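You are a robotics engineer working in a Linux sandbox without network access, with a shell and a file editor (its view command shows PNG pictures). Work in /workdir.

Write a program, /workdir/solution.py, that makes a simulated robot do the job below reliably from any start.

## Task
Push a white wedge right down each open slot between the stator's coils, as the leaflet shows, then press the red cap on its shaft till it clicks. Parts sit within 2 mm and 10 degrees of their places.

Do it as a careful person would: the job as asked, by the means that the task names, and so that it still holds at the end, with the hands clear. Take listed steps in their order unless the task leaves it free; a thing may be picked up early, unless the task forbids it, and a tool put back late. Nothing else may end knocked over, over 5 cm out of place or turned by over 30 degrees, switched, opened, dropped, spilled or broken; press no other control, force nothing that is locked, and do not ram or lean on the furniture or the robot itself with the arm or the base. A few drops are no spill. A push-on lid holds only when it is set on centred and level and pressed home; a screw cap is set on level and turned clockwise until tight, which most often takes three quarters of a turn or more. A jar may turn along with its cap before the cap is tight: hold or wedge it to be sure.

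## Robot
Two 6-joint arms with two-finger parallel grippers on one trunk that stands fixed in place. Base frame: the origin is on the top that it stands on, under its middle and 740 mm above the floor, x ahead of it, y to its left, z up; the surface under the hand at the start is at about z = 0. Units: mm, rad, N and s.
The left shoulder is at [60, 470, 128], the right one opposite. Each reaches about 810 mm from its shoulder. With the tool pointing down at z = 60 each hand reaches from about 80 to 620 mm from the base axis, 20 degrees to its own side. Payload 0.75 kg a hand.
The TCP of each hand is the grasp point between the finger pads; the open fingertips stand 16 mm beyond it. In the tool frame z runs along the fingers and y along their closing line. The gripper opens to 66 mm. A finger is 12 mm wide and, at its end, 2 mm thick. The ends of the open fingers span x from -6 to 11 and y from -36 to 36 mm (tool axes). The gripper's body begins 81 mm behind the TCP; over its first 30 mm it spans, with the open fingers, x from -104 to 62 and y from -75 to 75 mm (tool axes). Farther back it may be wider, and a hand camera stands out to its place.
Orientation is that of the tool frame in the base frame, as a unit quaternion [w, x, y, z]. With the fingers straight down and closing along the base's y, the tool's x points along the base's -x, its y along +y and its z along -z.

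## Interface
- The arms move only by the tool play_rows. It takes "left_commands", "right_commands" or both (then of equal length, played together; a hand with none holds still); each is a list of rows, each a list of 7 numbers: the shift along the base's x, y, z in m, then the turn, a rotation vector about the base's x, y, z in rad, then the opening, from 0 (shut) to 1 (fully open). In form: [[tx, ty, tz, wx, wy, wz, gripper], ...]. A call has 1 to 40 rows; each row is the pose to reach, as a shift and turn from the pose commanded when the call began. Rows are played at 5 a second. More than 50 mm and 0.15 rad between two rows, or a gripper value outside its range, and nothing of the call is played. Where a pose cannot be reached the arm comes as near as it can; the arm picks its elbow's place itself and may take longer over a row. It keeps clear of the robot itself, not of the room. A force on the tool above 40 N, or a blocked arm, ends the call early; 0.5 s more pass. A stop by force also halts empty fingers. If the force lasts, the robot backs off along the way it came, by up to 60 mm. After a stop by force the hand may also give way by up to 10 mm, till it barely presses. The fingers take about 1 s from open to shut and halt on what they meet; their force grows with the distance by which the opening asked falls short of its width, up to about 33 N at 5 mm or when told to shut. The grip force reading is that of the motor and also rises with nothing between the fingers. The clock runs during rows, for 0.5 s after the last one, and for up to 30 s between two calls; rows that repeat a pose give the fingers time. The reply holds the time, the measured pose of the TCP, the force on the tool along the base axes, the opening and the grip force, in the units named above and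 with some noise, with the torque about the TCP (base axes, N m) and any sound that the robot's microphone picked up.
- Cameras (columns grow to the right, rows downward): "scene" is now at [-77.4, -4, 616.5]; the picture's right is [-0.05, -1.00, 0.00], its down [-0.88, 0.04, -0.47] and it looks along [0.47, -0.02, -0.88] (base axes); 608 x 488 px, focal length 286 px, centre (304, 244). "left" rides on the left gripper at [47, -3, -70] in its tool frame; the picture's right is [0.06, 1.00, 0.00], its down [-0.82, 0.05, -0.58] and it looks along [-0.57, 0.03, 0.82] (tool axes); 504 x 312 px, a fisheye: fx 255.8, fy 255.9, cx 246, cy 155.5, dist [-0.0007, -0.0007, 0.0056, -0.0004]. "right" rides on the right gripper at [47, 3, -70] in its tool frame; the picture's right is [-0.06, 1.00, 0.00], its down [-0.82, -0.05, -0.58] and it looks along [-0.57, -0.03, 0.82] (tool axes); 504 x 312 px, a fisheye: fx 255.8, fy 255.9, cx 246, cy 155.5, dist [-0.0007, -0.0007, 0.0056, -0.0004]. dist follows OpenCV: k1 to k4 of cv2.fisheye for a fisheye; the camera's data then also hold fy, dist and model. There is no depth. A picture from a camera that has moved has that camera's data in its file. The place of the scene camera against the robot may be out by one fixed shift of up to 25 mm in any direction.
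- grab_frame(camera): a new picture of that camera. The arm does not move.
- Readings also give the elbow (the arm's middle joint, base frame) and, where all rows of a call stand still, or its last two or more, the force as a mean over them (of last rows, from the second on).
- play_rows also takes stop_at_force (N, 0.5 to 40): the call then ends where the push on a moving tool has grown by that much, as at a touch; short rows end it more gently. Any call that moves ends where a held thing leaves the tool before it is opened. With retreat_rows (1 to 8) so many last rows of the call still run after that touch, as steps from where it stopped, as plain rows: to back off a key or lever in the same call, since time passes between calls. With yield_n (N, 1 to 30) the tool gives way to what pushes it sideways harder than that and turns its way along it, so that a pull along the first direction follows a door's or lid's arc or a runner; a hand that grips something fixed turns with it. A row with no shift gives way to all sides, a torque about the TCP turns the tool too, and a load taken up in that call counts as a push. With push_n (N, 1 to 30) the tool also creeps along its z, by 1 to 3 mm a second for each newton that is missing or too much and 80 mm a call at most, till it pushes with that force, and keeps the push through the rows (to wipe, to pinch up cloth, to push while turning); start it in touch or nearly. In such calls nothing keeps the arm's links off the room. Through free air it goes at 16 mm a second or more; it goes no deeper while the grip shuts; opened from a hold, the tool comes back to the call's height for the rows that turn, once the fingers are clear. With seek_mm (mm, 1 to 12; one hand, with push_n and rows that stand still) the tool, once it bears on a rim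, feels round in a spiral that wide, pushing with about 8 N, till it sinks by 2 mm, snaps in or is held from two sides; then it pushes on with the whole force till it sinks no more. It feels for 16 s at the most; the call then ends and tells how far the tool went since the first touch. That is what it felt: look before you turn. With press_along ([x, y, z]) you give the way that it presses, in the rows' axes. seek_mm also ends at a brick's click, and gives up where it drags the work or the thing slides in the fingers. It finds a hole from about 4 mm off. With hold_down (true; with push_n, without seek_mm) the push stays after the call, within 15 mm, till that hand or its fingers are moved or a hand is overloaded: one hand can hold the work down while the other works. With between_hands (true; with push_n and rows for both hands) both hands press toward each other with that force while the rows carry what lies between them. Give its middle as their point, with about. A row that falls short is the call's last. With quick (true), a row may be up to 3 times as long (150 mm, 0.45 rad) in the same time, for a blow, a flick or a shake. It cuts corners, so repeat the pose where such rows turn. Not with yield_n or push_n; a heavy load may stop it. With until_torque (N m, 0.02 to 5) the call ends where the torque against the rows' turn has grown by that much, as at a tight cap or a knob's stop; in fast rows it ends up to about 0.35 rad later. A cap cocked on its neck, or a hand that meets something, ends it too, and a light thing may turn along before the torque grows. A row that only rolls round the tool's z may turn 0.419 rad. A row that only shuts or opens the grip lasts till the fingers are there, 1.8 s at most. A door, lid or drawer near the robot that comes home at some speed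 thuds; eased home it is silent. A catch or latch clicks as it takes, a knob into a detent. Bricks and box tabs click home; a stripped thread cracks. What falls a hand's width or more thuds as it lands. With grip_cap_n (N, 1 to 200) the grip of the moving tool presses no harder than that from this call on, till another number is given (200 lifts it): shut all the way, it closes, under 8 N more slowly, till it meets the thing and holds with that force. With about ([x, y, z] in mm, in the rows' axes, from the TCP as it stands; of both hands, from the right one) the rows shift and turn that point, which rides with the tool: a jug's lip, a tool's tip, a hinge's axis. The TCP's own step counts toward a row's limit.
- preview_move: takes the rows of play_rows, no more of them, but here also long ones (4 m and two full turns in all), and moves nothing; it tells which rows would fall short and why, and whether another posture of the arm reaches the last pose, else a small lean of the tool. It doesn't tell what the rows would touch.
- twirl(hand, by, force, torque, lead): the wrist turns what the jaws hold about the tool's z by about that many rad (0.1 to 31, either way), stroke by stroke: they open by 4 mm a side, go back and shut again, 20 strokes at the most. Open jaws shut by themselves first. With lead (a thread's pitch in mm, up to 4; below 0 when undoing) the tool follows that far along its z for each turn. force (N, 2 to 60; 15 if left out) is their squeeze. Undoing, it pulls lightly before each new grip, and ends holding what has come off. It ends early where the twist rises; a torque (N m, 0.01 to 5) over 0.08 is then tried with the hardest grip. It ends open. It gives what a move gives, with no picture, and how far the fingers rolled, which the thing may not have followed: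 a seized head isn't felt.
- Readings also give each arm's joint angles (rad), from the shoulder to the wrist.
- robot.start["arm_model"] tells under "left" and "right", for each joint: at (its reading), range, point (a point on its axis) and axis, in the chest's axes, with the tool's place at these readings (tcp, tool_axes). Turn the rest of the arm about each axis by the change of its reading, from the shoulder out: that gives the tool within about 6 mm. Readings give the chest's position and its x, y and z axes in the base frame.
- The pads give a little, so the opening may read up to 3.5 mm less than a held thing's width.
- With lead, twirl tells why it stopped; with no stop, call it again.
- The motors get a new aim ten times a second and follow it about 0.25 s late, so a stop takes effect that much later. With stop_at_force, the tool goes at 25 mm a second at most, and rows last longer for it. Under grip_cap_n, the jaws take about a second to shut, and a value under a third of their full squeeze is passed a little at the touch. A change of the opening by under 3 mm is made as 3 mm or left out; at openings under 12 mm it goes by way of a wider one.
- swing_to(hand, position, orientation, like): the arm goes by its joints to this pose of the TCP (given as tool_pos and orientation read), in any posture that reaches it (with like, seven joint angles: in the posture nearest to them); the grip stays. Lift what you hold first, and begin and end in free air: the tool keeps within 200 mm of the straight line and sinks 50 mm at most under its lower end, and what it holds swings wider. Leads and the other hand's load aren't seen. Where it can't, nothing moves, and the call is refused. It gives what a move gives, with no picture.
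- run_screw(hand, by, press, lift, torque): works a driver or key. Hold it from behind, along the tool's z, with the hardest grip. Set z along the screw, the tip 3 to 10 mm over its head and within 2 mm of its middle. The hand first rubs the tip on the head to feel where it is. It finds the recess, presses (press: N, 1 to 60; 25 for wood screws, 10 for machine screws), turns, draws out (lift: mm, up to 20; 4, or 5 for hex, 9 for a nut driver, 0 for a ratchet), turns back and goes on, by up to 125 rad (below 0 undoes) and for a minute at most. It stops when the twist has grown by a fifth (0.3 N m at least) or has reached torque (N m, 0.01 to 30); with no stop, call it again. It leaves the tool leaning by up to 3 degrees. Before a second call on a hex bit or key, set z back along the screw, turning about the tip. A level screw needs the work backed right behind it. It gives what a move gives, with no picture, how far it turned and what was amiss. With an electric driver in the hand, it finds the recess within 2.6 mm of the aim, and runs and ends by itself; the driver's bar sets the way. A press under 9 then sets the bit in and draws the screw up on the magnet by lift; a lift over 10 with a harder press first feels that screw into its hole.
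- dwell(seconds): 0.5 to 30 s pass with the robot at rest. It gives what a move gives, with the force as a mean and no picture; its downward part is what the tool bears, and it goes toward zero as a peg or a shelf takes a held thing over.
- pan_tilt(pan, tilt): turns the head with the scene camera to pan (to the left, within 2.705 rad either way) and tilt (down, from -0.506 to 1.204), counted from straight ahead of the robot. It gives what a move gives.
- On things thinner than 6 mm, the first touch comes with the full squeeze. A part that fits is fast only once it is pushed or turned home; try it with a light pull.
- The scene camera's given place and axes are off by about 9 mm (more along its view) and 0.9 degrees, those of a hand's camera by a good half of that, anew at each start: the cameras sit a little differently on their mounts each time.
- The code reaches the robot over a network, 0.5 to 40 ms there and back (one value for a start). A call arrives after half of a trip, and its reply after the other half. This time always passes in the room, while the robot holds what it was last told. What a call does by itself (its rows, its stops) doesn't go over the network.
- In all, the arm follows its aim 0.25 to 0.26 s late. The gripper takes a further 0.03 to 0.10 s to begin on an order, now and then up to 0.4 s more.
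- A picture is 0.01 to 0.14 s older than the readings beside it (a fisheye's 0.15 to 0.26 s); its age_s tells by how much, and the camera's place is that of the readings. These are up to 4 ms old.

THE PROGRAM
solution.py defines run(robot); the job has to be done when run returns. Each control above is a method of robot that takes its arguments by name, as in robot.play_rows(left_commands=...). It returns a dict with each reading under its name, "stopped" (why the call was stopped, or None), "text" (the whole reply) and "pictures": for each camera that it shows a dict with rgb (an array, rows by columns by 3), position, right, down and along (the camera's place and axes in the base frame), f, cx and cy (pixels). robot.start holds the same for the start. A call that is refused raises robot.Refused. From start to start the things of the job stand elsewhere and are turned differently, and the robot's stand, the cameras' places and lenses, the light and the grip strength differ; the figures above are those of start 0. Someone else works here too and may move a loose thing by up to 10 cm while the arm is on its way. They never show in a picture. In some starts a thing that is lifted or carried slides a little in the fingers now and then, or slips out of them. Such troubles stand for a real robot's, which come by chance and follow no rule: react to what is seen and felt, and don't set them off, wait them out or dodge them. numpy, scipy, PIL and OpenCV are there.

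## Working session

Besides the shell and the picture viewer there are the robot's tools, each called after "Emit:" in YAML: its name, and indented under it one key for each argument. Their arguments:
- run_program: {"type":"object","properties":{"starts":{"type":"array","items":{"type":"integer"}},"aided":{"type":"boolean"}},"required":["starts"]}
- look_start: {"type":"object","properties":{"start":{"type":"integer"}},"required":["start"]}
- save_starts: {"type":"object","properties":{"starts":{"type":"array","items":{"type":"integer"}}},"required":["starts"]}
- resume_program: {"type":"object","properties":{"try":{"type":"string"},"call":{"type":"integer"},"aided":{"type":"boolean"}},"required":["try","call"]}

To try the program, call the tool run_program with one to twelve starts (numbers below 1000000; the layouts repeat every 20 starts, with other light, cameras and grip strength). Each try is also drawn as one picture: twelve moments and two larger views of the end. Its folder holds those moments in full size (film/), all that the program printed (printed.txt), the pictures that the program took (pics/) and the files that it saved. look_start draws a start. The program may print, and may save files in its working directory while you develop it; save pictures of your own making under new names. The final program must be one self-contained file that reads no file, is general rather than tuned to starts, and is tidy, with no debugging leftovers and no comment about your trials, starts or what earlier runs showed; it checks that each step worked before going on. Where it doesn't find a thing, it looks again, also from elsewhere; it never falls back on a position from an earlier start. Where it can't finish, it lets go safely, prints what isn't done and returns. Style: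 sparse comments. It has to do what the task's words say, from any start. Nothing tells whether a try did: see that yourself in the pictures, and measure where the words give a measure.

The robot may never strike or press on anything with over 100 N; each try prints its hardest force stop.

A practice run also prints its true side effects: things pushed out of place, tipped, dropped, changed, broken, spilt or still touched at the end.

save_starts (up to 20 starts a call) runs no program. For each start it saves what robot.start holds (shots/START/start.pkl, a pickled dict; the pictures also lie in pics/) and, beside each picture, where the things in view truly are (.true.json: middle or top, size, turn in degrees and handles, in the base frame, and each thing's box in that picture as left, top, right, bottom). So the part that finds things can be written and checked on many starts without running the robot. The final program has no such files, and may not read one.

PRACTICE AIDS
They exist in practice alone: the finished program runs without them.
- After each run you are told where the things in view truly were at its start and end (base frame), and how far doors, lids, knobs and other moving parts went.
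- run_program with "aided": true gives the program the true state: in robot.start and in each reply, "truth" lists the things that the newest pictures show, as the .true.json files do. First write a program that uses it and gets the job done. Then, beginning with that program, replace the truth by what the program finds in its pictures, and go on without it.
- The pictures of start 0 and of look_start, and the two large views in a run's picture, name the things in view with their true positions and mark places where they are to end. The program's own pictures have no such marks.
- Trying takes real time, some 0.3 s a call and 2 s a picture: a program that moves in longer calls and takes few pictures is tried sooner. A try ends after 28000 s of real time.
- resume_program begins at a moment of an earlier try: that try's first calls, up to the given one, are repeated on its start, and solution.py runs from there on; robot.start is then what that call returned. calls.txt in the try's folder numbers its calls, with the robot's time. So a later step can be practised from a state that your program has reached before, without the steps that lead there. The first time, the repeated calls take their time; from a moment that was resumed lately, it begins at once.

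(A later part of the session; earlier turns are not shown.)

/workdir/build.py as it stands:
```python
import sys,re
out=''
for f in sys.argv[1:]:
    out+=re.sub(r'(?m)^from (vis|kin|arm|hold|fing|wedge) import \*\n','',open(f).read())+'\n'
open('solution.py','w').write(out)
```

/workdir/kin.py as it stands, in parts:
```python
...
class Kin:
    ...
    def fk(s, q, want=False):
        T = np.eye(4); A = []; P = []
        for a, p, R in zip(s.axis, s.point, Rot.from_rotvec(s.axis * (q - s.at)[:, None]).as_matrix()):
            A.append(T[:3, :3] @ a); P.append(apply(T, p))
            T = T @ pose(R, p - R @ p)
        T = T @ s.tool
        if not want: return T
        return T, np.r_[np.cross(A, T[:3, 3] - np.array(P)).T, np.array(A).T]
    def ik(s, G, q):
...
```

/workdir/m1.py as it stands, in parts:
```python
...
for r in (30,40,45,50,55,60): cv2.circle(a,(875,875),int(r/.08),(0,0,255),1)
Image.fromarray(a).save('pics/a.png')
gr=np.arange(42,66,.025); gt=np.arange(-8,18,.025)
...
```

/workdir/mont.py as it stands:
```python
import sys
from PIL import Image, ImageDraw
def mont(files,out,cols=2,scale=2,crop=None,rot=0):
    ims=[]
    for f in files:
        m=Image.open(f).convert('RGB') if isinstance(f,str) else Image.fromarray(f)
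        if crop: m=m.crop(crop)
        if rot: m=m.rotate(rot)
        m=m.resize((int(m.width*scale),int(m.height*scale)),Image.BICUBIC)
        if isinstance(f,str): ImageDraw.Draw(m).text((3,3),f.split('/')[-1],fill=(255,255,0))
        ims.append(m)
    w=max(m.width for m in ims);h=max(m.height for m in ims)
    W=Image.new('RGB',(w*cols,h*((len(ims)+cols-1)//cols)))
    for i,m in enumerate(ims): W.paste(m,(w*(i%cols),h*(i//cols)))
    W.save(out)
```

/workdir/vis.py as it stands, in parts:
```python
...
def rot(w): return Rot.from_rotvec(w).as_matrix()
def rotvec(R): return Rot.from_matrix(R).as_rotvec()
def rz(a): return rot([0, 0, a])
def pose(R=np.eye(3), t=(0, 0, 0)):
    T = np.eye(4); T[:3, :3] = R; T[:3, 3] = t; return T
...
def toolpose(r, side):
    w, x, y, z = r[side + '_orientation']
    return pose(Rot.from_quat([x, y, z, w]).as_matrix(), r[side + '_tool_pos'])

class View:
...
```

```bash
cd /workdir && cat > a3.py <<'E'
from kin import *
np.set_printoptions(precision=1,suppress=True,linewidth=250)
for st in (3,4):
    start,LOG=pickle.load(open(f'runs/005_start{st}/log.pkl','rb'))
    K=Kin(start,'left')
    q=np.array([np.array(e['r']['left_joint angles'])[K.idx] for e in LOG]); qc=np.array([e['qs'][-1] for e in LOG])
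    P=np.array([e['r']['left_tool_pos'] for e in LOG])
    qm=np.array([K.ik(toolpose(e['r'],'left'),qq) for e,qq in zip(LOG,q)])
    W=np.array([np.r_[np.array(e['r']['left_contact_force'])/1000,e['r']['left_wrist_torque']] for e in LOG])
    tau=np.array([K.fk(qq,True)[1].T@w for qq,w in zip(q,W)])
    print('start',st,'std qm-q',np.std(qm-q,0)*1000)
    for j in range(6):
        I=[i for i,e in enumerate(LOG) if e['tag']==('ramp',j)]
        print('J',j,'k',np.polyfit((qc-qm)[I,j],tau[I,j],1))
        print('  qc ',(qc[I,j]-qc[I[0],j])*1000)
        Jv=K.fk(q[I[0]],True)[1][:3,j]
        qq=(P[I]-P[I[0]])@Jv/(Jv@Jv) if j<5 else qm[I,j]-qm[I[0],j]
        print('  q  ',(qq+qm[I[0],j]-qc[I[0],j])*1000)
        if st==3: print('  qr ',(q[I,j]-qc[I[0],j])*1000)
        I=[i for i,e in enumerate(LOG) if e['tag'][:2]==('pulse',j)]
        print('  A  ',np.array([(LOG[i]['qs'][0][j]-qm[i-1,j])*1000 for i in I]))
        print('  dq ',np.array([((P[i]-P[i-1])@Jv/(Jv@Jv) if j<5 else qm[i,j]-qm[i-1,j])*1000 for i in I]))
E
python3 a3.py
```

```text
start 3 std qm-q [0.6 1.2 1.5 1.  1.4 1.1]
J 0 k [-65.1   0. ]
  qc  [ 0.   0.8  1.6  2.4  3.2  4.   4.8  5.6  6.4  7.2  8.   8.8  9.6 10.4 11.2 12.  11.2 10.4  9.6  8.8  8.   7.2  6.4  5.6  4.8  4.   3.2  2.4  1.6  0.8  0.  -0.8 -1.6 -2.4 -3.2 -4.  -4.8 -5.6]
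  q   [-2.3 -2.3  0.1  0.1  0.1  1.7  1.9  1.9  2.8  4.5  5.5  5.5  5.7  6.7  6.7  9.5  9.5  9.5  9.5  9.6  9.6  8.6  8.   7.8  7.1  6.   5.5  4.5  3.8  3.8  1.1 -0.3 -0.3 -0.3 -2.2 -2.2 -2.2 -3.5]
  qr  [-0.8 -0.8  0.2  0.2  0.2  2.2  2.2  2.2  4.2  4.2  6.2  6.2  6.2  7.2  7.2  9.2  9.2  9.2  9.2  9.2  9.2  9.2  7.2  7.2  7.2  6.2  6.2  6.2  4.2  4.2  2.2  0.2  0.2  0.2 -0.8 -0.8 -0.8 -2.8]
  A   [  4.1   4.5   4.9   5.3   5.7   5.    5.7   6.5   7.3   9.5   9.1  10.9  -4.3  -3.8  -4.2  -3.9  -3.7  -6.4  -5.5  -5.9  -6.5  -7.5  -9.4 -11.3]
  dq  [ 0.   0.   0.   0.   0.8 -0.1  0.   0.   0.7  3.1  0.7  1.3 -0.4  0.  -0.1 -0.7 -0.5 -2.3 -2.8 -0.2  0.  -0.2 -3.1 -1.5]
J 1 k [-42.4  -1. ]
  qc  [  0.   4.   8.  12.  16.  20.  24.  28.  32.  36.  40.  44.  48.  52.  56.  60.  56.  52.  48.  44.  40.  36.  32.  28.  24.  20.  16.  12.   8.   4.   0.  -4.  -8. -12. -16. -20. -24. -28.]
  q   [ 7.1  8.7 10.1 19.1 19.3 22.6 24.9 34.3 34.5 40.3 42.1 46.6 54.6 54.8 63.3 63.7 66.8 63.1 63.6 63.6 63.9 65.  65.1 64.9 64.9 64.8 59.9 57.9 53.4 49.  45.1 44.9 41.1 36.5 34.1 30.  20.5 20. ]
  qr  [ 8.6  8.6 10.6 18.6 20.6 20.6 24.6 32.6 32.6 39.6 41.6 44.6 53.6 53.6 62.6 62.6 65.6 65.6 65.6 65.6 65.6 65.6 65.6 65.6 67.6 67.6 60.6 58.6 55.6 50.6 46.6 46.6 43.6 37.6 36.6 31.6 22.6 22.6]
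  A   [ 16.2  18.2  21.3  20.9  23.6  25.   28.9  33.2 -16.3 -19.  -19.1 -23.1 -23.9 -26.7 -28.8 -31. ]
  dq  [13.1 13.6 17.3 15.2 16.6 22.8 20.8 19.9  4.8  6.1  6.   6.8  1.6  0.4  1.   6.7]
J 2 k [-296.1    0.9]
  qc  [  0.   2.   4.   6.   8.  10.  12.  14.  16.  18.  20.  22.  24.  26.  28.  30.  28.  26.  24.  22.  20.  18.  16.  14.  12.  10.   8.   6.   4.   2.   0.  -2.  -4.  -6.  -8. -10. -12. -14.]
  q   [ 4.1  4.7  4.5  4.6  7.  10.6 10.8 11.  14.5 15.1 15.3 20.7 23.6 23.6 23.4 26.7 26.6 31.2 30.9 30.9 29.1 29.1 28.9 26.9 26.7 26.1 26.1 26.1 17.8 16.4 16.4 16.4 13.3 10.   8.7  5.8  4.5  4.3]
  qr  [ 4.7  4.7  4.7  4.7  7.7 11.7 12.7 12.7 12.7 12.7 12.7 19.7 21.7 21.7 21.7 21.7 21.7 21.7 21.7 21.7 21.7 21.7 21.7 18.7 18.7 18.7 18.7 18.7  9.7  9.7  9.7  9.7  5.7  4.7  2.7 -1.3 -2.3 -2.3]
  A   [  8.1  10.6  10.4  13.7  13.4  14.5  14.5  15.8  16.3  19.5  24.3  30.5  -8.2  -9.5 -13.1 -12.4 -10.9 -12.9 -13.6 -16.7 -17.6 -20.4 -25.1 -29.8]
  dq  [ 5.4  4.9  7.   1.   9.5  6.5  8.9 10.1 10.5 10.2  3.3 11.1  0.8  4.4  0.3  0.  -2.4 -0.1 -1.1 -1.3  0.1 -2.   3.9 -0.7]
J 3 k [-24.9  -0. ]
  qc  [ 0.  1.  2.  3.  4.  5.  6.  7.  8.  9. 10. 11. 12. 13. 14. 15. 14. 13. 12. 11. 10.  9.  8.  7.  6.  5.  4.  3.  2.  1.  0. -1. -2. -3. -4. -5. -6. -7.]
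  q   [-0.9 -0.9 -0.9 -0.9 -1.2 -1.2 -1.2  4.   4.5  4.5  8.4  8.9  8.9  8.9 16.2 18.7 18.7 16.  16.  15.5 15.5 15.5 15.1 14.4 13.8 10.9 10.9 10.9 10.6  1.3  1.3  1.3  1.3  0.8  0.8 -0.6 -1.4 -1.4]
  qr  [-1.7 -1.7 -1.7 -1.7 -1.7 -1.7 -1.7  0.3  0.3  0.3  3.3  5.3  5.3  5.3 12.3 14.3 14.3 14.3 14.3 14.3 14.3 14.3 14.3 12.3 12.3  8.3  8.3  8.3  8.3  0.3  0.3  0.3  0.3  0.3  0.3  0.3 -1.7 -1.7]
  A   [  1.7   2.2   2.7   3.2   3.7   4.2   4.8   5.8   8.6   9.9  12.3  14.8  -6.   -4.8  -5.3  -5.7  -6.2  -6.7  -7.2  -8.2  -9.2 -10.2 -12.7 -14.6]
  dq  [ 0.   0.2  0.   0.   0.  -0.5  0.   1.1  1.6  0.5  0.   1.1 -0.5  0.  -0.5  0.   0.   0.3 -0.3  0.   0.   0.  -3.1 -6.2]
J 4 k [-288.9    1.2]
  qc  [ 0.  1.  2.  3.  4.  5.  6.  7.  8.  9. 10. 11. 12. 13. 14. 15. 14. 13. 12. 11. 10.  9.  8.  7.  6.  5.  4.  3.  2.  1.  0. -1. -2. -3. -4. -5. -6. -7.]
  q   [-1.  -1.  -1.  -1.1 -1.1 -1.1 -1.1  1.7  2.2  2.2  2.2 12.3 12.2 12.  12.3 12.3 12.3 12.1 12.1 12.5 12.5 12.5  7.7  6.9  6.9  6.9  6.9  6.3  6.3  6.2  3.9  3.4  3.4  3.4  3.4  3.4  3.4  1.2]
  qr  [ 0.7  0.7  0.7 -1.3 -1.3 -1.3 -1.3 -1.3 -1.3 -1.3 -1.3  9.7  9.7  9.7  9.7  9.7  9.7  9.7  9.7  9.7  9.7  9.7  5.7  4.7  4.7  4.7  4.7  4.7  4.7  4.7  2.7  2.7  2.7  2.7  2.7  2.7  2.7  0.7]
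  A   [  4.8   4.    5.6   6.1   6.6   7.1   7.6   8.6   9.6  10.6  13.1  14.9  -3.8  -4.5  -6.8  -7.3  -7.8  -7.   -7.5  -8.5 -11.5  -8.1 -10.8 -17.2]
  dq  [-2.1  0.3  0.   0.   0.   0.   0.   0.   0.   0.   6.1  3.6 -0.4 -1.7  0.   0.  -0.9  0.   0.  -0.6 -3.  -3.5 -6.1 -4.4]
J 5 k [-5.3 -0. ]
  qc  [ 0.  1.  2.  3.  4.  5.  6.  7.  8.  9. 10. 11. 12. 13. 14. 15. 14. 13. 12. 11. 10.  9.  8.  7.  6.  5.  4.  3.  2.  1.  0. -1. -2. -3. -4. -5. -6. -7.]
  q   [ 1.9  1.9  1.9  1.9  1.9  1.9  1.9  1.9  1.9  7.6  7.6  7.6  7.6  7.6 12.5 12.5 12.5 12.5 12.5 12.5 12.5 12.5 12.2 12.2 12.2 12.2 12.2  7.4  7.4  7.4  7.5  7.5 -2.2 -2.4 -2.4 -2.4 -2.4 -2.2]
  qr  [ 0.8  0.8  0.8  0.8  0.8  0.8  0.8  0.8  0.8  6.8  6.8  6.8  6.8  6.8 11.8 11.8 11.8 11.8 11.8 11.8 11.8 11.8 11.8 11.8 11.8 11.8 11.8  7.8  7.8  7.8  6.8  6.8 -4.2 -4.2 -4.2 -4.2 -4.2 -4.2]
  A   [  2.    2.5   3.    3.5   4.    4.5   5.    6.    9.1   9.4  12.   14.   -4.8  -5.3  -5.8  -5.2  -5.7  -6.2  -6.7  -7.7  -8.7  -9.7 -12.2 -15.5]
  dq  [ 0.   0.   0.   0.   0.   0.   0.   1.9  5.7  4.9  2.6  2.7  0.   0.  -1.   0.   0.   0.   0.   0.   0.   0.  -2.2 -6.8]
start 4 std qm-q [0.5 0.8 1.3 0.9 1.3 1. ]
J 0 k [-59.4   0. ]
  qc  [ 0.   0.8  1.6  2.4  3.2  4.   4.8  5.6  6.4  7.2  8.   8.8  9.6 10.4 11.2 12.  11.2 10.4  9.6  8.8  8.   7.2  6.4  5.6  4.8  4.   3.2  2.4  1.6  0.8  0.  -0.8 -1.6 -2.4 -3.2 -4.  -4.8 -5.6]
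  q   [-3.9 -3.9 -1.8 -0.2 -0.2  1.6  1.6  3.2  3.8  3.8  4.7  5.7  6.6  7.7  9.   9.   9.   9.   9.   9.   9.   9.   9.   9.   7.5  7.5  6.1  5.1  5.1  5.1  5.1  5.1  2.7  2.7  0.4  0.4 -2.1 -2.1]
  A   [  4.5   3.7   5.    4.3   4.5   6.7   6.4   6.4   6.8   9.   10.7  13.4  -2.   -3.7  -2.1  -2.5  -3.1  -3.5  -3.9  -4.7  -5.5  -6.3  -8.3 -11.5]
  dq  [ 0.9  0.9  1.1  0.1  0.3  0.7  1.1  0.3  0.4  3.   3.3  4.  -1.8  0.   0.  -0.   0.   0.   0.   0.   0.   0.  -0.6 -1.6]
J 1 k [-17.3  -0. ]
  qc  [  0.   4.   8.  12.  16.  20.  24.  28.  32.  36.  40.  44.  48.  52.  56.  60.  56.  52.  48.  44.  40.  36.  32.  28.  24.  20.  16.  12.   8.   4.   0.  -4.  -8. -12. -16. -20. -24. -28.]
  q   [ 8.1  9.9 13.9 19.5 19.8 23.2 31.7 32.1 33.6 43.5 43.5 52.1 51.9 54.8 64.5 65.3 65.3 65.3 65.3 65.5 65.5 66.7 66.7 65.5 65.7 65.7 58.9 57.3 49.6 49.6 47.4 40.3 34.1 34.1 28.5 21.8 19.7 18.7]
  A   [ 15.7  18.   20.5  20.8  25.4  25.2  29.   33.5 -17.3 -17.8 -20.9 -22.6 -24.  -24.6 -28.  -32.4]
  dq  [ 8.6 19.1 13.3 16.  20.8 18.5 22.8 23.1  9.2  6.2  4.7  6.   7.3  6.4  6.8  2.6]
J 2 k [-365.2   -0.4]
  qc  [  0.   2.   4.   6.   8.  10.  12.  14.  16.  18.  20.  22.  24.  26.  28.  30.  28.  26.  24.  22.  20.  18.  16.  14.  12.  10.   8.   6.   4.   2.   0.  -2.  -4.  -6.  -8. -10. -12. -14.]
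  q   [ 6.6  6.6 10.6 11.  17.8 18.1 19.  23.7 24.6 24.8 24.7 28.  28.6 29.  32.3 40.4 40.8 38.9 39.1 32.5 28.5 28.  26.4 26.4 26.4 26.1 17.8 15.9 15.9 15.9 12.  12.   8.1  5.1  4.7  0.9 -0.8 -1. ]
  A   [  5.2   6.7   9.6  11.1  12.9  13.3  14.6  15.   18.3  19.2  25.1  29.2  -8.6 -11.7 -10.5 -10.8 -13.1 -14.7 -14.2 -16.1 -17.7 -19.7 -24.  -30.2]
  dq  [ 4.3  0.4 10.5  7.8  3.5  6.6  7.6 10.2 11.1  9.3 10.4 11.8 -0.1  0.5  2.7  2.4  0.4 -0.   0.1  2.   1.3  0.9 -1.9 -2.5]
J 3 k [-23.1  -0. ]
  qc  [ 0.  1.  2.  3.  4.  5.  6.  7.  8.  9. 10. 11. 12. 13. 14. 15. 14. 13. 12. 11. 10.  9.  8.  7.  6.  5.  4.  3.  2.  1. -0. -1. -2. -3. -4. -5. -6. -7.]
  q   [-2.4 -2.4 -2.4 -2.4 -2.4 -2.4  2.   3.   2.8  2.8  3.4  9.   9.5  9.5  9.5 10.  10.  10.  10.  10.  10.  10.  10.   8.4  7.9  7.9  7.9  7.9  7.3  5.   5.   5.   2.3 -0.7 -0.7 -0.7 -3.4 -3.4]
  A   [  3.4   3.9   4.4   4.9   5.4   5.9   6.4   7.4   9.4   9.8  12.7  13.3  -4.9  -3.7  -4.2  -4.7  -5.2  -5.7  -6.2  -7.2  -8.2  -9.2 -11.2 -15.9]
  dq  [ 0.   0.   0.   0.   0.2 -0.2  0.  -0.3  4.6  1.6  2.4  5.1 -0.5  0.   0.   0.   0.   0.   0.   0.   0.  -2.1 -1.9 -6.2]
J 4 k [-239.     1.6]
  qc  [ 0.  1.  2.  3.  4.  5.  6.  7.  8.  9. 10. 11. 12. 13. 14. 15. 14. 13. 12. 11. 10.  9.  8.  7.  6.  5.  4.  3.  2.  1.  0. -1. -2. -3. -4. -5. -6. -7.]
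  q   [-2.4 -2.4 -2.  -2.  -1.  -1.  -1.  -1.  -1.   2.2  2.2  2.2  3.   3.   3.   8.3  8.3  9.5  9.5 10.1 10.1 10.1 10.1 10.1 10.1 10.1 10.1 10.1 10.1 10.1 -0.4 -0.4 -0.4 -0.4 -0.4 -0.4 -0.4 -0.4]
  A   [  4.3   4.8   5.3   5.8   5.1   4.4   7.2   8.2   9.2  10.1  13.3  15.1  -5.7  -6.2  -6.7  -7.2  -7.7  -8.2  -8.7  -8.9  -9.9 -11.9 -12.2 -15.4]
  dq  [ 0.   0.   0.  -0.9 -0.7 -0.4  0.   0.   0.2 -0.3  1.8 -2.3  0.   0.   0.   0.   0.   0.  -1.   0.  -1.9 -3.3 -6.9 -6.1]
J 5 k [-3.9 -0. ]
  qc  [ 0.  1.  2.  3.  4.  5.  6.  7.  8.  9. 10. 11. 12. 13. 14. 15. 14. 13. 12. 11. 10.  9.  8.  7.  6.  5.  4.  3.  2.  1.  0. -1. -2. -3. -4. -5. -6. -7.]
  q   [-1.  -1.  -1.   1.1  1.1  1.1  1.1  1.1  1.1  1.1  1.1  7.7  7.7  7.7  7.7  7.7  7.7  7.7  7.7  7.7  7.7  7.7  7.7  7.7  7.7  7.7  7.7  7.7  7.4  7.  -1.1 -1.1 -1.1 -1.1 -1.1 -1.1 -1.1 -1.3]
  A   [  3.5   4.    4.5   5.    5.5   5.6   8.4   8.2   9.1   9.1  13.6  15.1  -2.3  -2.8  -3.3  -3.8  -4.3  -4.8  -5.3  -6.3  -7.3  -8.3 -10.8 -15. ]
  dq  [ 0.   0.   0.   0.   3.4 -2.3  5.2  2.1  2.   4.   4.   5.4  0.1  0.   0.   0.   0.   0.   0.   0.   0.   0.  -1.3 -7. ]
```

```bash
cd /workdir && cat > a4.py <<'E'
from kin import *
import sys
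np.set_printoptions(precision=1,suppress=True,linewidth=250,floatmode='fixed')
def plot(series,out,W=1900,H=260):
    im=np.full((H*len(series),W,3),255,np.uint8)
    for k,(name,ys) in enumerate(series):
        lo=min(np.nanmin(y) for y in ys);hi=max(np.nanmax(y) for y in ys)+1e-9
        cv2.line(im,(0,k*H),(W,k*H),(0,0,0))
        if lo<0<hi: y0=int(k*H+5+(H-10)*hi/(hi-lo)); cv2.line(im,(0,y0),(W,y0),(200,200,200))
        for y,c in zip(ys,[(0,0,255),(255,0,0),(0,150,0),(0,0,0),(200,0,200),(0,150,200)]):
            pts=np.c_[np.linspace(5,W-5,len(y)),k*H+5+(H-10)*(hi-np.array(y))/(hi-lo)].astype(int)
            cv2.polylines(im,[pts],False,c,1,cv2.LINE_AA)
        cv2.putText(im,'%s %.2f..%.2f'%(name,lo,hi),(5,k*H+15),0,.5,(0,0,0))
    cv2.imwrite(out,im)
if __name__=='__main__':
    st=4
    start,LOG=pickle.load(open(f'runs/005_start{st}/log.pkl','rb'))
    K=Kin(start,'left')
    q=np.array([np.array(e['r']['left_joint angles'])[K.idx] for e in LOG]); qc=np.array([e['qs'][-1] for e in LOG])
    qm=np.array([K.ik(toolpose(e['r'],'left'),qq) for e,qq in zip(LOG,q)])
    W=np.array([np.r_[np.array(e['r']['left_contact_force'])/1000,e['r']['left_wrist_torque']] for e in LOG])
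    tau=np.array([K.fk(qq,True)[1].T@w for qq,w in zip(q,W)])
    S=[]
    for j in range(6):
        S.append((f'J{j} qc(red) q(blue)',[(qc[:,j]-qc[0,j])*1e3,(q[:,j]-qc[0,j])*1e3]))
        S.append((f'J{j} qc-q (red) -tau scaled (green) max {abs(tau[:,j]).max():.2f}',[(qc-q)[:,j]*1e3,0*q[:,0],-tau[:,j]/abs(tau[:,j]).max()*abs(qc-q)[:,j].max()*1e3]))
    plot(S,'pics/a.png',H=150)
E
python3 a4.py
```

```text
(no output)
```

View /workdir/pics/a.png

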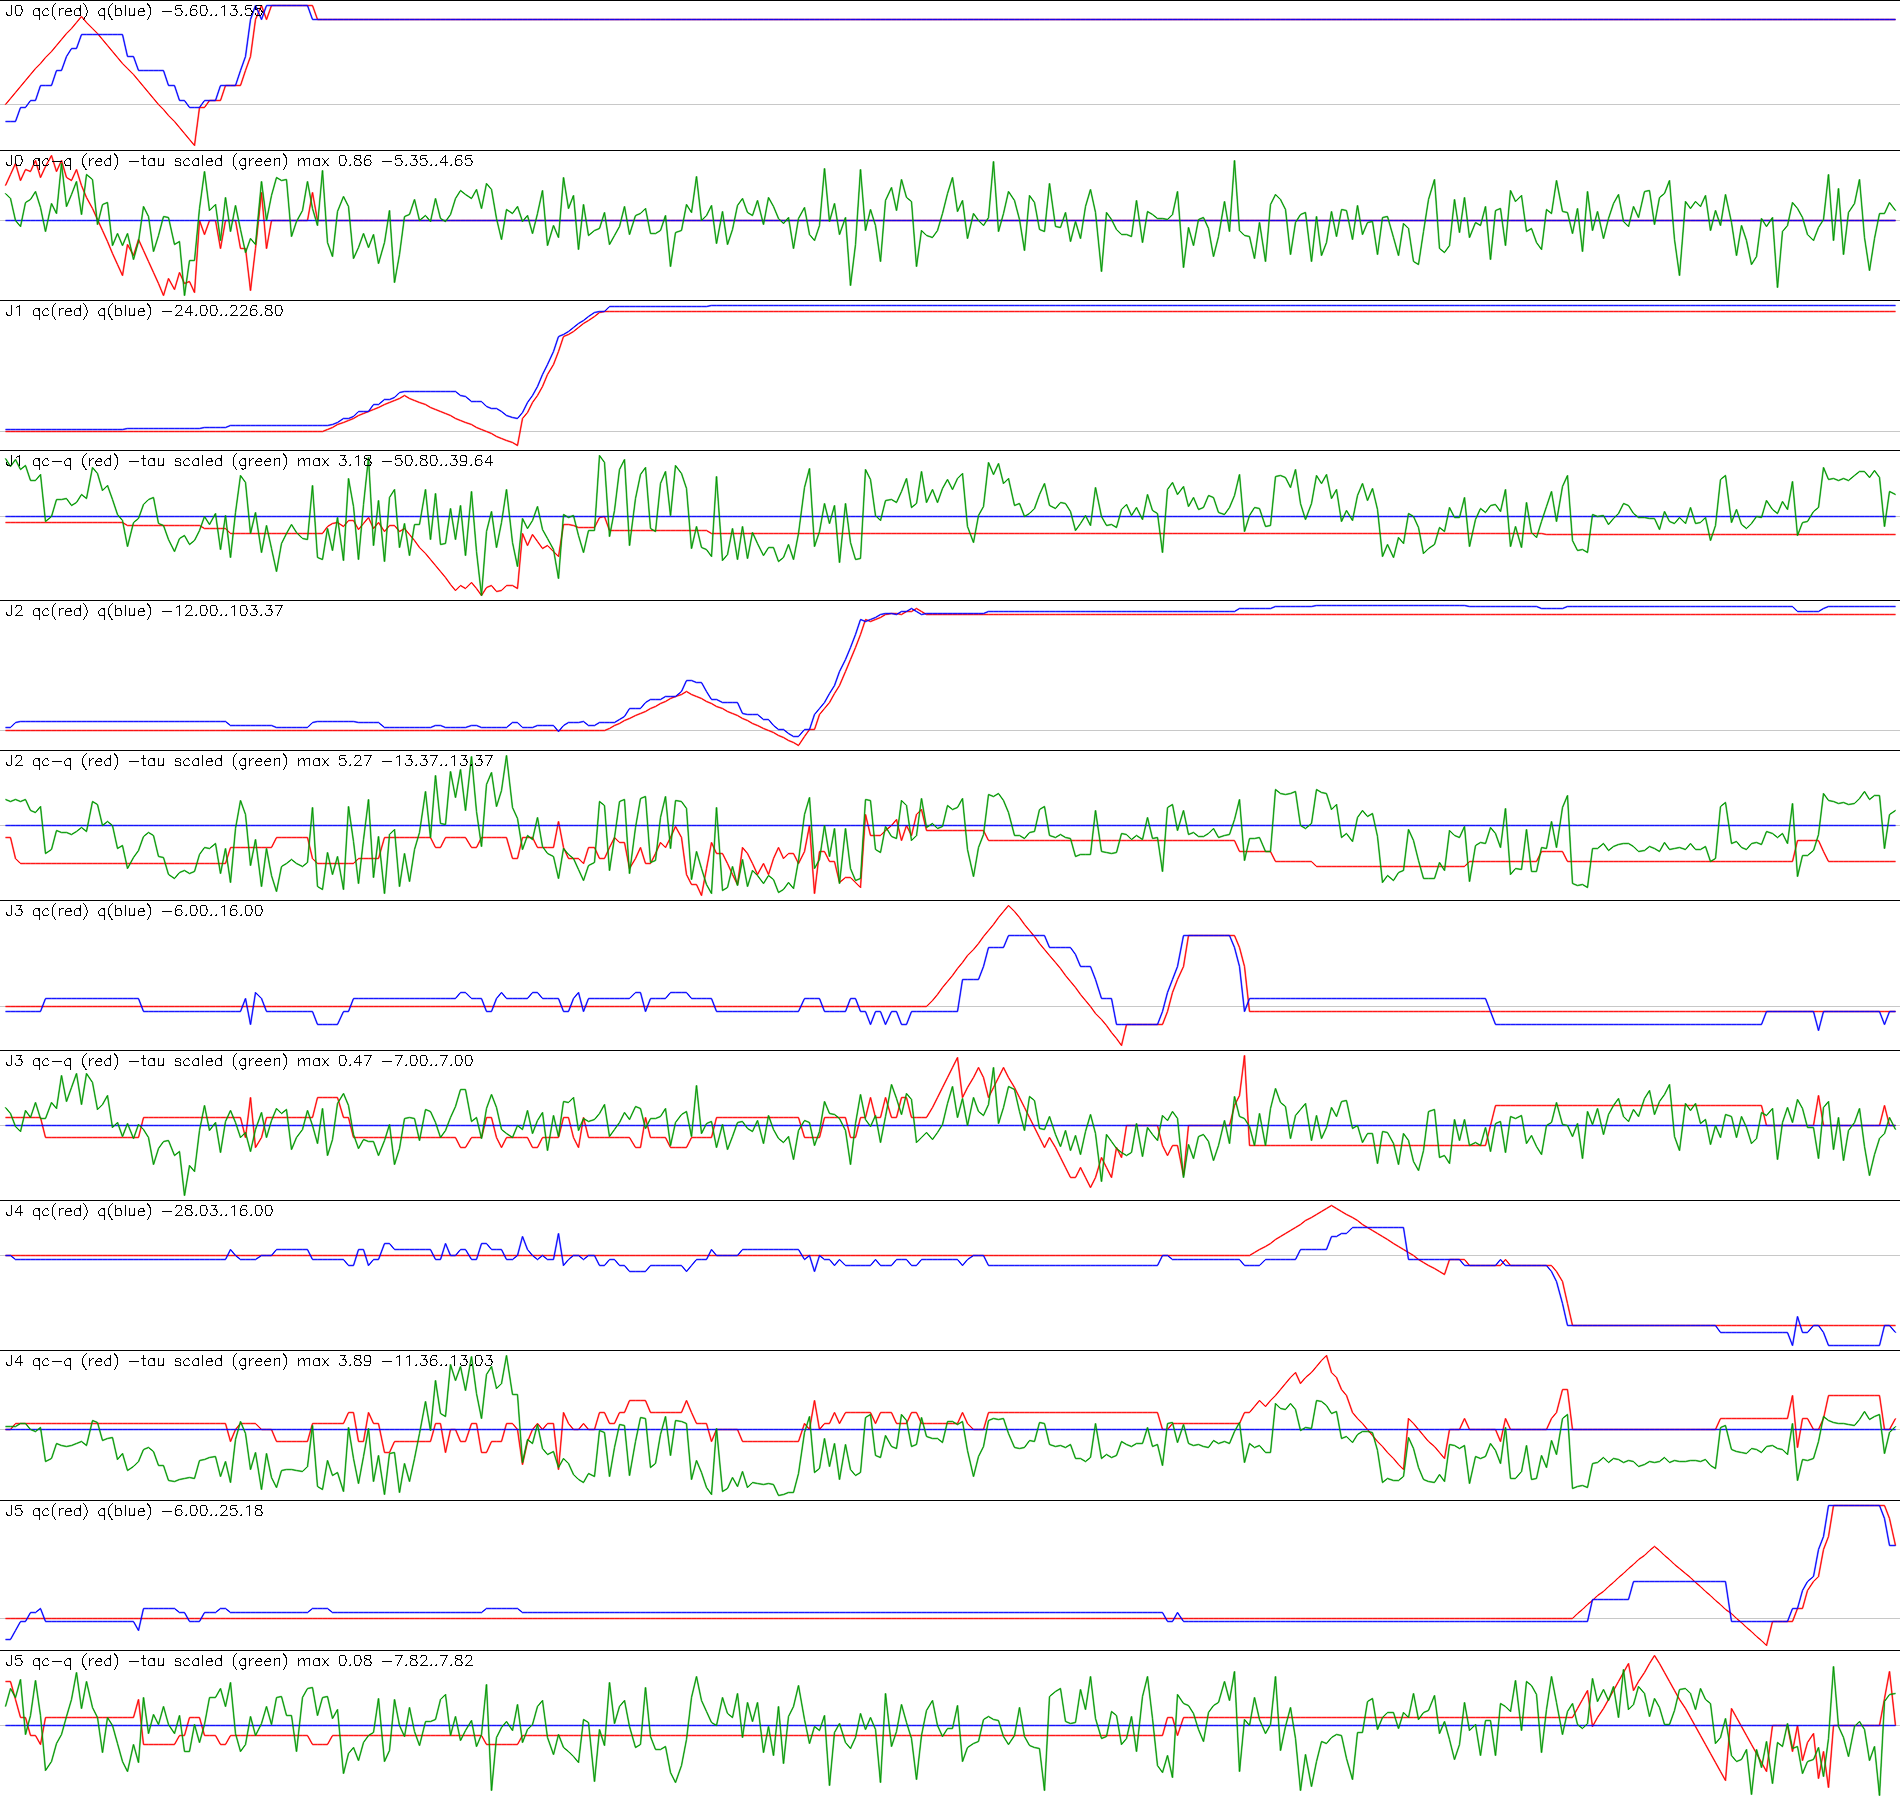

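```bash
cd /workdir && cat > arm.py <<'E'
from vis import *
from kin import *
DOWN = np.diag([-1.0, 1.0, -1.0])
LOG=[]
class Arm:
    def __init__(s, robot, side):
        s.robot, s.side = robot, side
        s.K=Kin(robot.start,side); s.take(robot.start); s.g=1.0
    def take(s,r):
        s.r=r; s.T=toolpose(r,s.side); s.qr=np.array(r[s.side+'_joint angles'])[s.K.idx]; s.gap=r[s.side+'_finger_gap']
    def swing(s,G):
        x,y,z,w=Rot.from_matrix(G[:3,:3]).as_quat()
        s.take(s.robot.swing_to(hand=s.side,position=[float(a) for a in G[:3,3]],orientation=[float(a) for a in (w,x,y,z)]))
        s.qc=s.K.ik(G,s.qr)
    def play(s,qs,tag=None,**kw):
        C=s.K.fk(s.qc); rows=[]
        for q in qs:
            G=s.K.fk(q); rows.append([float(a) for a in (*(G[:3,3]-C[:3,3])/1000,*rotvec(G[:3,:3]@C[:3,:3].T),s.g)])
        s.take(s.robot.play_rows(**{s.side+'_commands':rows},**kw)); s.qc=np.array(qs[-1])
        LOG.append(dict(tag=tag,side=s.side,qs=np.array(qs),r=s.r))
        if 'reach' in s.r['text'] or s.r['stopped']: print(s.r['text'])
    def move(s,G,hold=1):
        C=s.K.fk(s.qc); d=G[:3,3]-C[:3,3]; w=rotvec(G[:3,:3]@C[:3,:3].T)
        n=int(max(1, np.ceil(np.linalg.norm(d)/30), np.ceil(np.linalg.norm(w)/0.13)))
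        qs=[s.qc]
        for k in range(1,n+1): qs.append(s.K.ik(pose(rot(w*k/n)@C[:3,:3],C[:3,3]+d*k/n),qs[-1]))
        s.play(qs[1:]+qs[-1:]*hold)
    def pic(s,tag):
        p=s.robot.grab_frame(camera=s.side)['pictures'][s.side]
        LOG.append(dict(tag=tag,side=s.side,pic=p,r=s.r)); return View(p)
E
cat > e4.py <<'E'
def run(robot):
    A={k:Arm(robot,k) for k in ('left','right')}
    for side,sg in (('left',1),('right',-1)):
        a=A[side]
        a.swing(pose(DOWN,[230,sg*250,250]))
        a.move(pose(rz(-sg*1.57)@DOWN,[150,sg*200,130]))
        for g in (1,.7,.4,.2,.11,0,1):
            a.g=g; a.play([a.qc]*6); a.pic('g')
        h=[t for t in robot.start['truth'] if t['name']=='wedge holder' and t['centre'][1]*sg>0][0]
        yaw=np.radians(h['yaw']); yaw=(yaw+sg*np.pi/2+np.pi/2)%np.pi-np.pi/2-sg*np.pi/2
        c=np.array(h['centre'])*[1,1,0]
        for dy,z,dyaw in ((0,150,0),(0,100,0),(-60,70,0),(20,70,0),(100,70,0),(20,70,.8),(20,70,1.57),(20,120,1.57)):
            a.move(pose(rz(yaw+sg*dyaw)@DOWN,c+rz(yaw)@[0,dy,z])); a.pic(('h',h))
        a.move(pose(DOWN,[230,sg*250,250]))
    L,R=A['left'],A['right']
    L.g=.3; L.move(pose(DOWN,[260,60,230]))
    R.move(pose(rot([.8,0,0])@rz(1.57)@DOWN,[260,-120,220])); R.pic('o')
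    R.move(pose(rot([.95,0,0])@rz(1.57)@DOWN,[260,-40,220])); R.pic('o')
    L.move(pose(rz(-1.57)@DOWN,[260,60,230])); R.pic('o')
    pickle.dump((robot.start,LOG),open('log.pkl','wb'))
E
python3 build.py vis.py kin.py arm.py e4.py
```

```text
(no output)
```

Emit:
run_program:
  starts: [0,3,8]
  aided: true

```text
start 0: the program ran to its end; ended at 77 s after 73 calls; force stops 0; side effects: none; picture: runs/006_start0/film.png
truly, at the start (base frame, mm): hard slot wedge middle [166.0, 273.0, 22.0], turned -113.0 degrees; hard slot wedge middle [203.0, 257.0, 22.0], turned -113.0 degrees; hard slot wedge middle [240.0, 241.0, 22.0], turned -113.0 degrees; hard slot wedge middle [276.0, 226.0, 22.0], turned -113.0 degrees; hard slot wedge middle [313.0, 210.0, 22.0], turned -113.0 degrees; hard slot wedge middle [350.0, 194.0, 22.0], turned -113.0 degrees; hard slot wedge middle [113.0, -254.0, 22.0], turned -81.0 degrees; hard slot wedge middle [152.0, -248.0, 22.0], turned -81.0 degrees; hard slot wedge middle [192.0, -242.0, 22.0], turned -81.0 degrees; hard slot wedge middle [231.0, -236.0, 22.0], turned -81.0 degrees; hard slot wedge middle [271.0, -230.0, 22.0], turned -81.0 degrees; shaft cap middle [161.0, -77.0, 12.0], turned -105.0 degrees; half-wedged stator middle [260.0, 0.0, 74.0], turned -90.0 degrees; wedge holder middle [212.0, -239.0, 8.0], turned -81.0 degrees; wedge holder middle [258.0, 234.0, 8.0], turned -113.0 degrees; wedging leaflet middle [567.0, 37.0, 133.0], turned -100.0 degrees
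truly, at the end (base frame, mm): hard slot wedge middle [166.0, 273.0, 22.0], turned -113.0 degrees; hard slot wedge middle [203.0, 257.0, 22.0], turned -113.0 degrees; hard slot wedge middle [240.0, 241.0, 22.0], turned -113.0 degrees; hard slot wedge middle [276.0, 226.0, 22.0], turned -113.0 degrees; hard slot wedge middle [313.0, 210.0, 22.0], turned -113.0 degrees; hard slot wedge middle [350.0, 194.0, 22.0], turned -113.0 degrees; shaft cap middle [161.0, -77.0, 12.0], turned -105.0 degrees; half-wedged stator middle [260.0, 0.0, 74.0], turned -90.0 degrees; wedge holder middle [258.0, 234.0, 8.0], turned -113.0 degrees; wedge holder middle [212.0, -239.0, 8.0], turned -81.0 degrees; wedging leaflet middle [567.0, 37.0, 133.0], turned -100.0 degrees

start 3: the program ran to its end; ended at 77 s after 73 calls; force stops 0; side effects: none; picture: runs/006_start3/film.png
truly, at the start (base frame, mm): hard slot wedge middle [230.0, 228.0, 22.0], turned -105.0 degrees; hard slot wedge middle [269.0, 218.0, 22.0], turned -105.0 degrees; hard slot wedge middle [307.0, 207.0, 22.0], turned -105.0 degrees; hard slot wedge middle [346.0, 197.0, 22.0], turned -105.0 degrees; hard slot wedge middle [385.0, 187.0, 22.0], turned -105.0 degrees; hard slot wedge middle [423.0, 176.0, 22.0], turned -105.0 degrees; hard slot wedge middle [249.0, -226.0, 22.0], turned -88.0 degrees; hard slot wedge middle [289.0, -225.0, 22.0], turned -88.0 degrees; hard slot wedge middle [328.0, -224.0, 22.0], turned -88.0 degrees; hard slot wedge middle [368.0, -223.0, 22.0], turned -88.0 degrees; hard slot wedge middle [408.0, -222.0, 22.0], turned -88.0 degrees; shaft cap middle [148.0, -57.0, 12.0], turned -96.0 degrees; half-wedged stator middle [360.0, 0.0, 74.0], turned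 -90.0 degrees; wedge holder middle [327.0, 202.0, 8.0], turned -105.0 degrees; wedge holder middle [348.0, -223.0, 8.0], turned -88.0 degrees; wedging leaflet middle [617.0, 9.0, 133.0], turned -90.0 degrees
truly, at the end (base frame, mm): hard slot wedge middle [230.0, 228.0, 22.0], turned -105.0 degrees; hard slot wedge middle [269.0, 218.0, 22.0], turned -105.0 degrees; hard slot wedge middle [307.0, 207.0, 22.0], turned -105.0 degrees; hard slot wedge middle [346.0, 197.0, 22.0], turned -105.0 degrees; hard slot wedge middle [385.0, 187.0, 22.0], turned -105.0 degrees; hard slot wedge middle [423.0, 176.0, 22.0], turned -105.0 degrees; shaft cap middle [148.0, -57.0, 12.0], turned -96.0 degrees; half-wedged stator middle [360.0, 0.0, 74.0], turned -90.0 degrees; wedge holder middle [327.0, 202.0, 8.0], turned -105.0 degrees; wedge holder middle [348.0, -223.0, 8.0], turned -88.0 degrees; wedging leaflet middle [617.0, 9.0, 133.0], turned -90.0 degrees

start 8: the program ran to its end; ended at 77 s after 73 calls; force stops 0; side effects: none; picture: runs/006_start8/film.png
truly, at the start (base frame, mm): hard slot wedge middle [81.0, 241.0, 22.0], turned -88.0 degrees; hard slot wedge middle [121.0, 243.0, 22.0], turned -88.0 degrees; hard slot wedge middle [161.0, 245.0, 22.0], turned -88.0 degrees; hard slot wedge middle [200.0, 246.0, 22.0], turned -88.0 degrees; hard slot wedge middle [232.0, -193.0, 22.0], turned -87.0 degrees; hard slot wedge middle [272.0, -191.0, 22.0], turned -87.0 degrees; hard slot wedge middle [312.0, -188.0, 22.0], turned -87.0 degrees; hard slot wedge middle [352.0, -186.0, 22.0], turned -87.0 degrees; hard slot wedge middle [392.0, -183.0, 22.0], turned -87.0 degrees; shaft cap middle [100.0, 5.0, 12.0], turned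 -50.0 degrees; half-wedged stator middle [310.0, 50.0, 74.0], turned -90.0 degrees; wedge holder middle [180.0, 245.0, 8.0], turned -88.0 degrees; wedging leaflet middle [592.0, 98.0, 133.0], turned -106.0 degrees; wedge holder middle [332.0, -187.0, 8.0], turned -87.0 degrees
truly, at the end (base frame, mm): hard slot wedge middle [81.0, 241.0, 22.0], turned -88.0 degrees; hard slot wedge middle [121.0, 243.0, 22.0], turned -88.0 degrees; hard slot wedge middle [161.0, 245.0, 22.0], turned -88.0 degrees; hard slot wedge middle [200.0, 246.0, 22.0], turned -88.0 degrees; hard slot wedge middle [240.0, 248.0, 22.0], turned -88.0 degrees; hard slot wedge middle [280.0, 249.0, 22.0], turned -88.0 degrees; shaft cap middle [100.0, 5.0, 12.0], turned -50.0 degrees; half-wedged stator middle [310.0, 50.0, 74.0], turned -90.0 degrees; wedge holder middle [332.0, -187.0, 8.0], turned -87.0 degrees; wedge holder middle [180.0, 245.0, 8.0], turned -88.0 degrees; wedging leaflet middle [592.0, 98.0, 133.0], turned -106.0 degrees
```

```bash
cd /workdir && python3 -c "
from mont import *
import pickle
s,L=pickle.load(open('runs/006_start3/log.pkl','rb'))
P=[e for e in L if 'pic' in e]
mont([e['pic']['rgb'] for e in P if e['side']=='left' and e['tag']!='o'][:15]+[P[-4]['pic']['rgb']],'pics/a.png',cols=4,scale=1)
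mont([e['pic']['rgb'] for e in P if e['tag']=='o']+[P[0]['pic']['rgb']],'pics/b.png',cols=2,scale=2)
import numpy as np
for i in range(20):
    d=pickle.load(open(f'shots/{i}/start.pkl','rb'))
    print(i,[(p['f'],p['cx'],p['cy']) for p in d['pictures'].values()],d['pictures']['left']['dist'])
"
```

```text
0 [(286.4, 304.0, 244.0), (255.8, 246.0, 155.5), (255.8, 246.0, 155.5)] [-0.0007 -0.0007  0.0056 -0.0004]
1 [(244.4, 304.0, 244.0), (255.8, 246.0, 155.5), (255.8, 246.0, 155.5)] [-0.0007 -0.0007  0.0056 -0.0004]
2 [(249.2, 304.0, 244.0), (255.8, 246.0, 155.5), (255.8, 246.0, 155.5)] [-0.0007 -0.0007  0.0056 -0.0004]
3 [(285.4, 304.0, 244.0), (255.8, 246.0, 155.5), (255.8, 246.0, 155.5)] [-0.0007 -0.0007  0.0056 -0.0004]
4 [(281.7, 304.0, 244.0), (255.8, 246.0, 155.5), (255.8, 246.0, 155.5)] [-0.0007 -0.0007  0.0056 -0.0004]
5 [(286.6, 304.0, 244.0), (255.8, 246.0, 155.5), (255.8, 246.0, 155.5)] [-0.0007 -0.0007  0.0056 -0.0004]
6 [(289.2, 304.0, 244.0), (255.8, 246.0, 155.5), (255.8, 246.0, 155.5)] [-0.0007 -0.0007  0.0056 -0.0004]
7 [(244.0, 304.0, 244.0), (255.8, 246.0, 155.5), (255.8, 246.0, 155.5)] [-0.0007 -0.0007  0.0056 -0.0004]
8 [(252.8, 304.0, 244.0), (255.8, 246.0, 155.5), (255.8, 246.0, 155.5)] [-0.0007 -0.0007  0.0056 -0.0004]
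9 [(243.1, 304.0, 244.0), (255.8, 246.0, 155.5), (255.8, 246.0, 155.5)] [-0.0007 -0.0007  0.0056 -0.0004]
10 [(253.7, 304.0, 244.0), (255.8, 246.0, 155.5), (255.8, 246.0, 155.5)] [-0.0007 -0.0007  0.0056 -0.0004]
11 [(279.1, 304.0, 244.0), (255.8, 246.0, 155.5), (255.8, 246.0, 155.5)] [-0.0007 -0.0007  0.0056 -0.0004]
12 [(263.4, 304.0, 244.0), (255.8, 246.0, 155.5), (255.8, 246.0, 155.5)] [-0.0007 -0.0007  0.0056 -0.0004]
13 [(303.7, 304.0, 244.0), (255.8, 246.0, 155.5), (255.8, 246.0, 155.5)] [-0.0007 -0.0007  0.0056 -0.0004]
14 [(280.8, 304.0, 244.0), (255.8, 246.0, 155.5), (255.8, 246.0, 155.5)] [-0.0007 -0.0007  0.0056 -0.0004]
15 [(228.1, 304.0, 244.0), (255.8, 246.0, 155.5), (255.8, 246.0, 155.5)] [-0.0007 -0.0007  0.0056 -0.0004]
16 [(303.0, 304.0, 244.0), (255.8, 246.0, 155.5), (255.8, 246.0, 155.5)] [-0.0007 -0.0007  0.0056 -0.0004]
17 [(239.9, 304.0, 244.0), (255.8, 246.0, 155.5), (255.8, 246.0, 155.5)] [-0.0007 -0.0007  0.0056 -0.0004]
18 [(254.7, 304.0, 244.0), (255.8, 246.0, 155.5), (255.8, 246.0, 155.5)] [-0.0007 -0.0007  0.0056 -0.0004]
19 [(300.3, 304.0, 244.0), (255.8, 246.0, 155.5), (255.8, 246.0, 155.5)] [-0.0007 -0.0007  0.0056 -0.0004]
```

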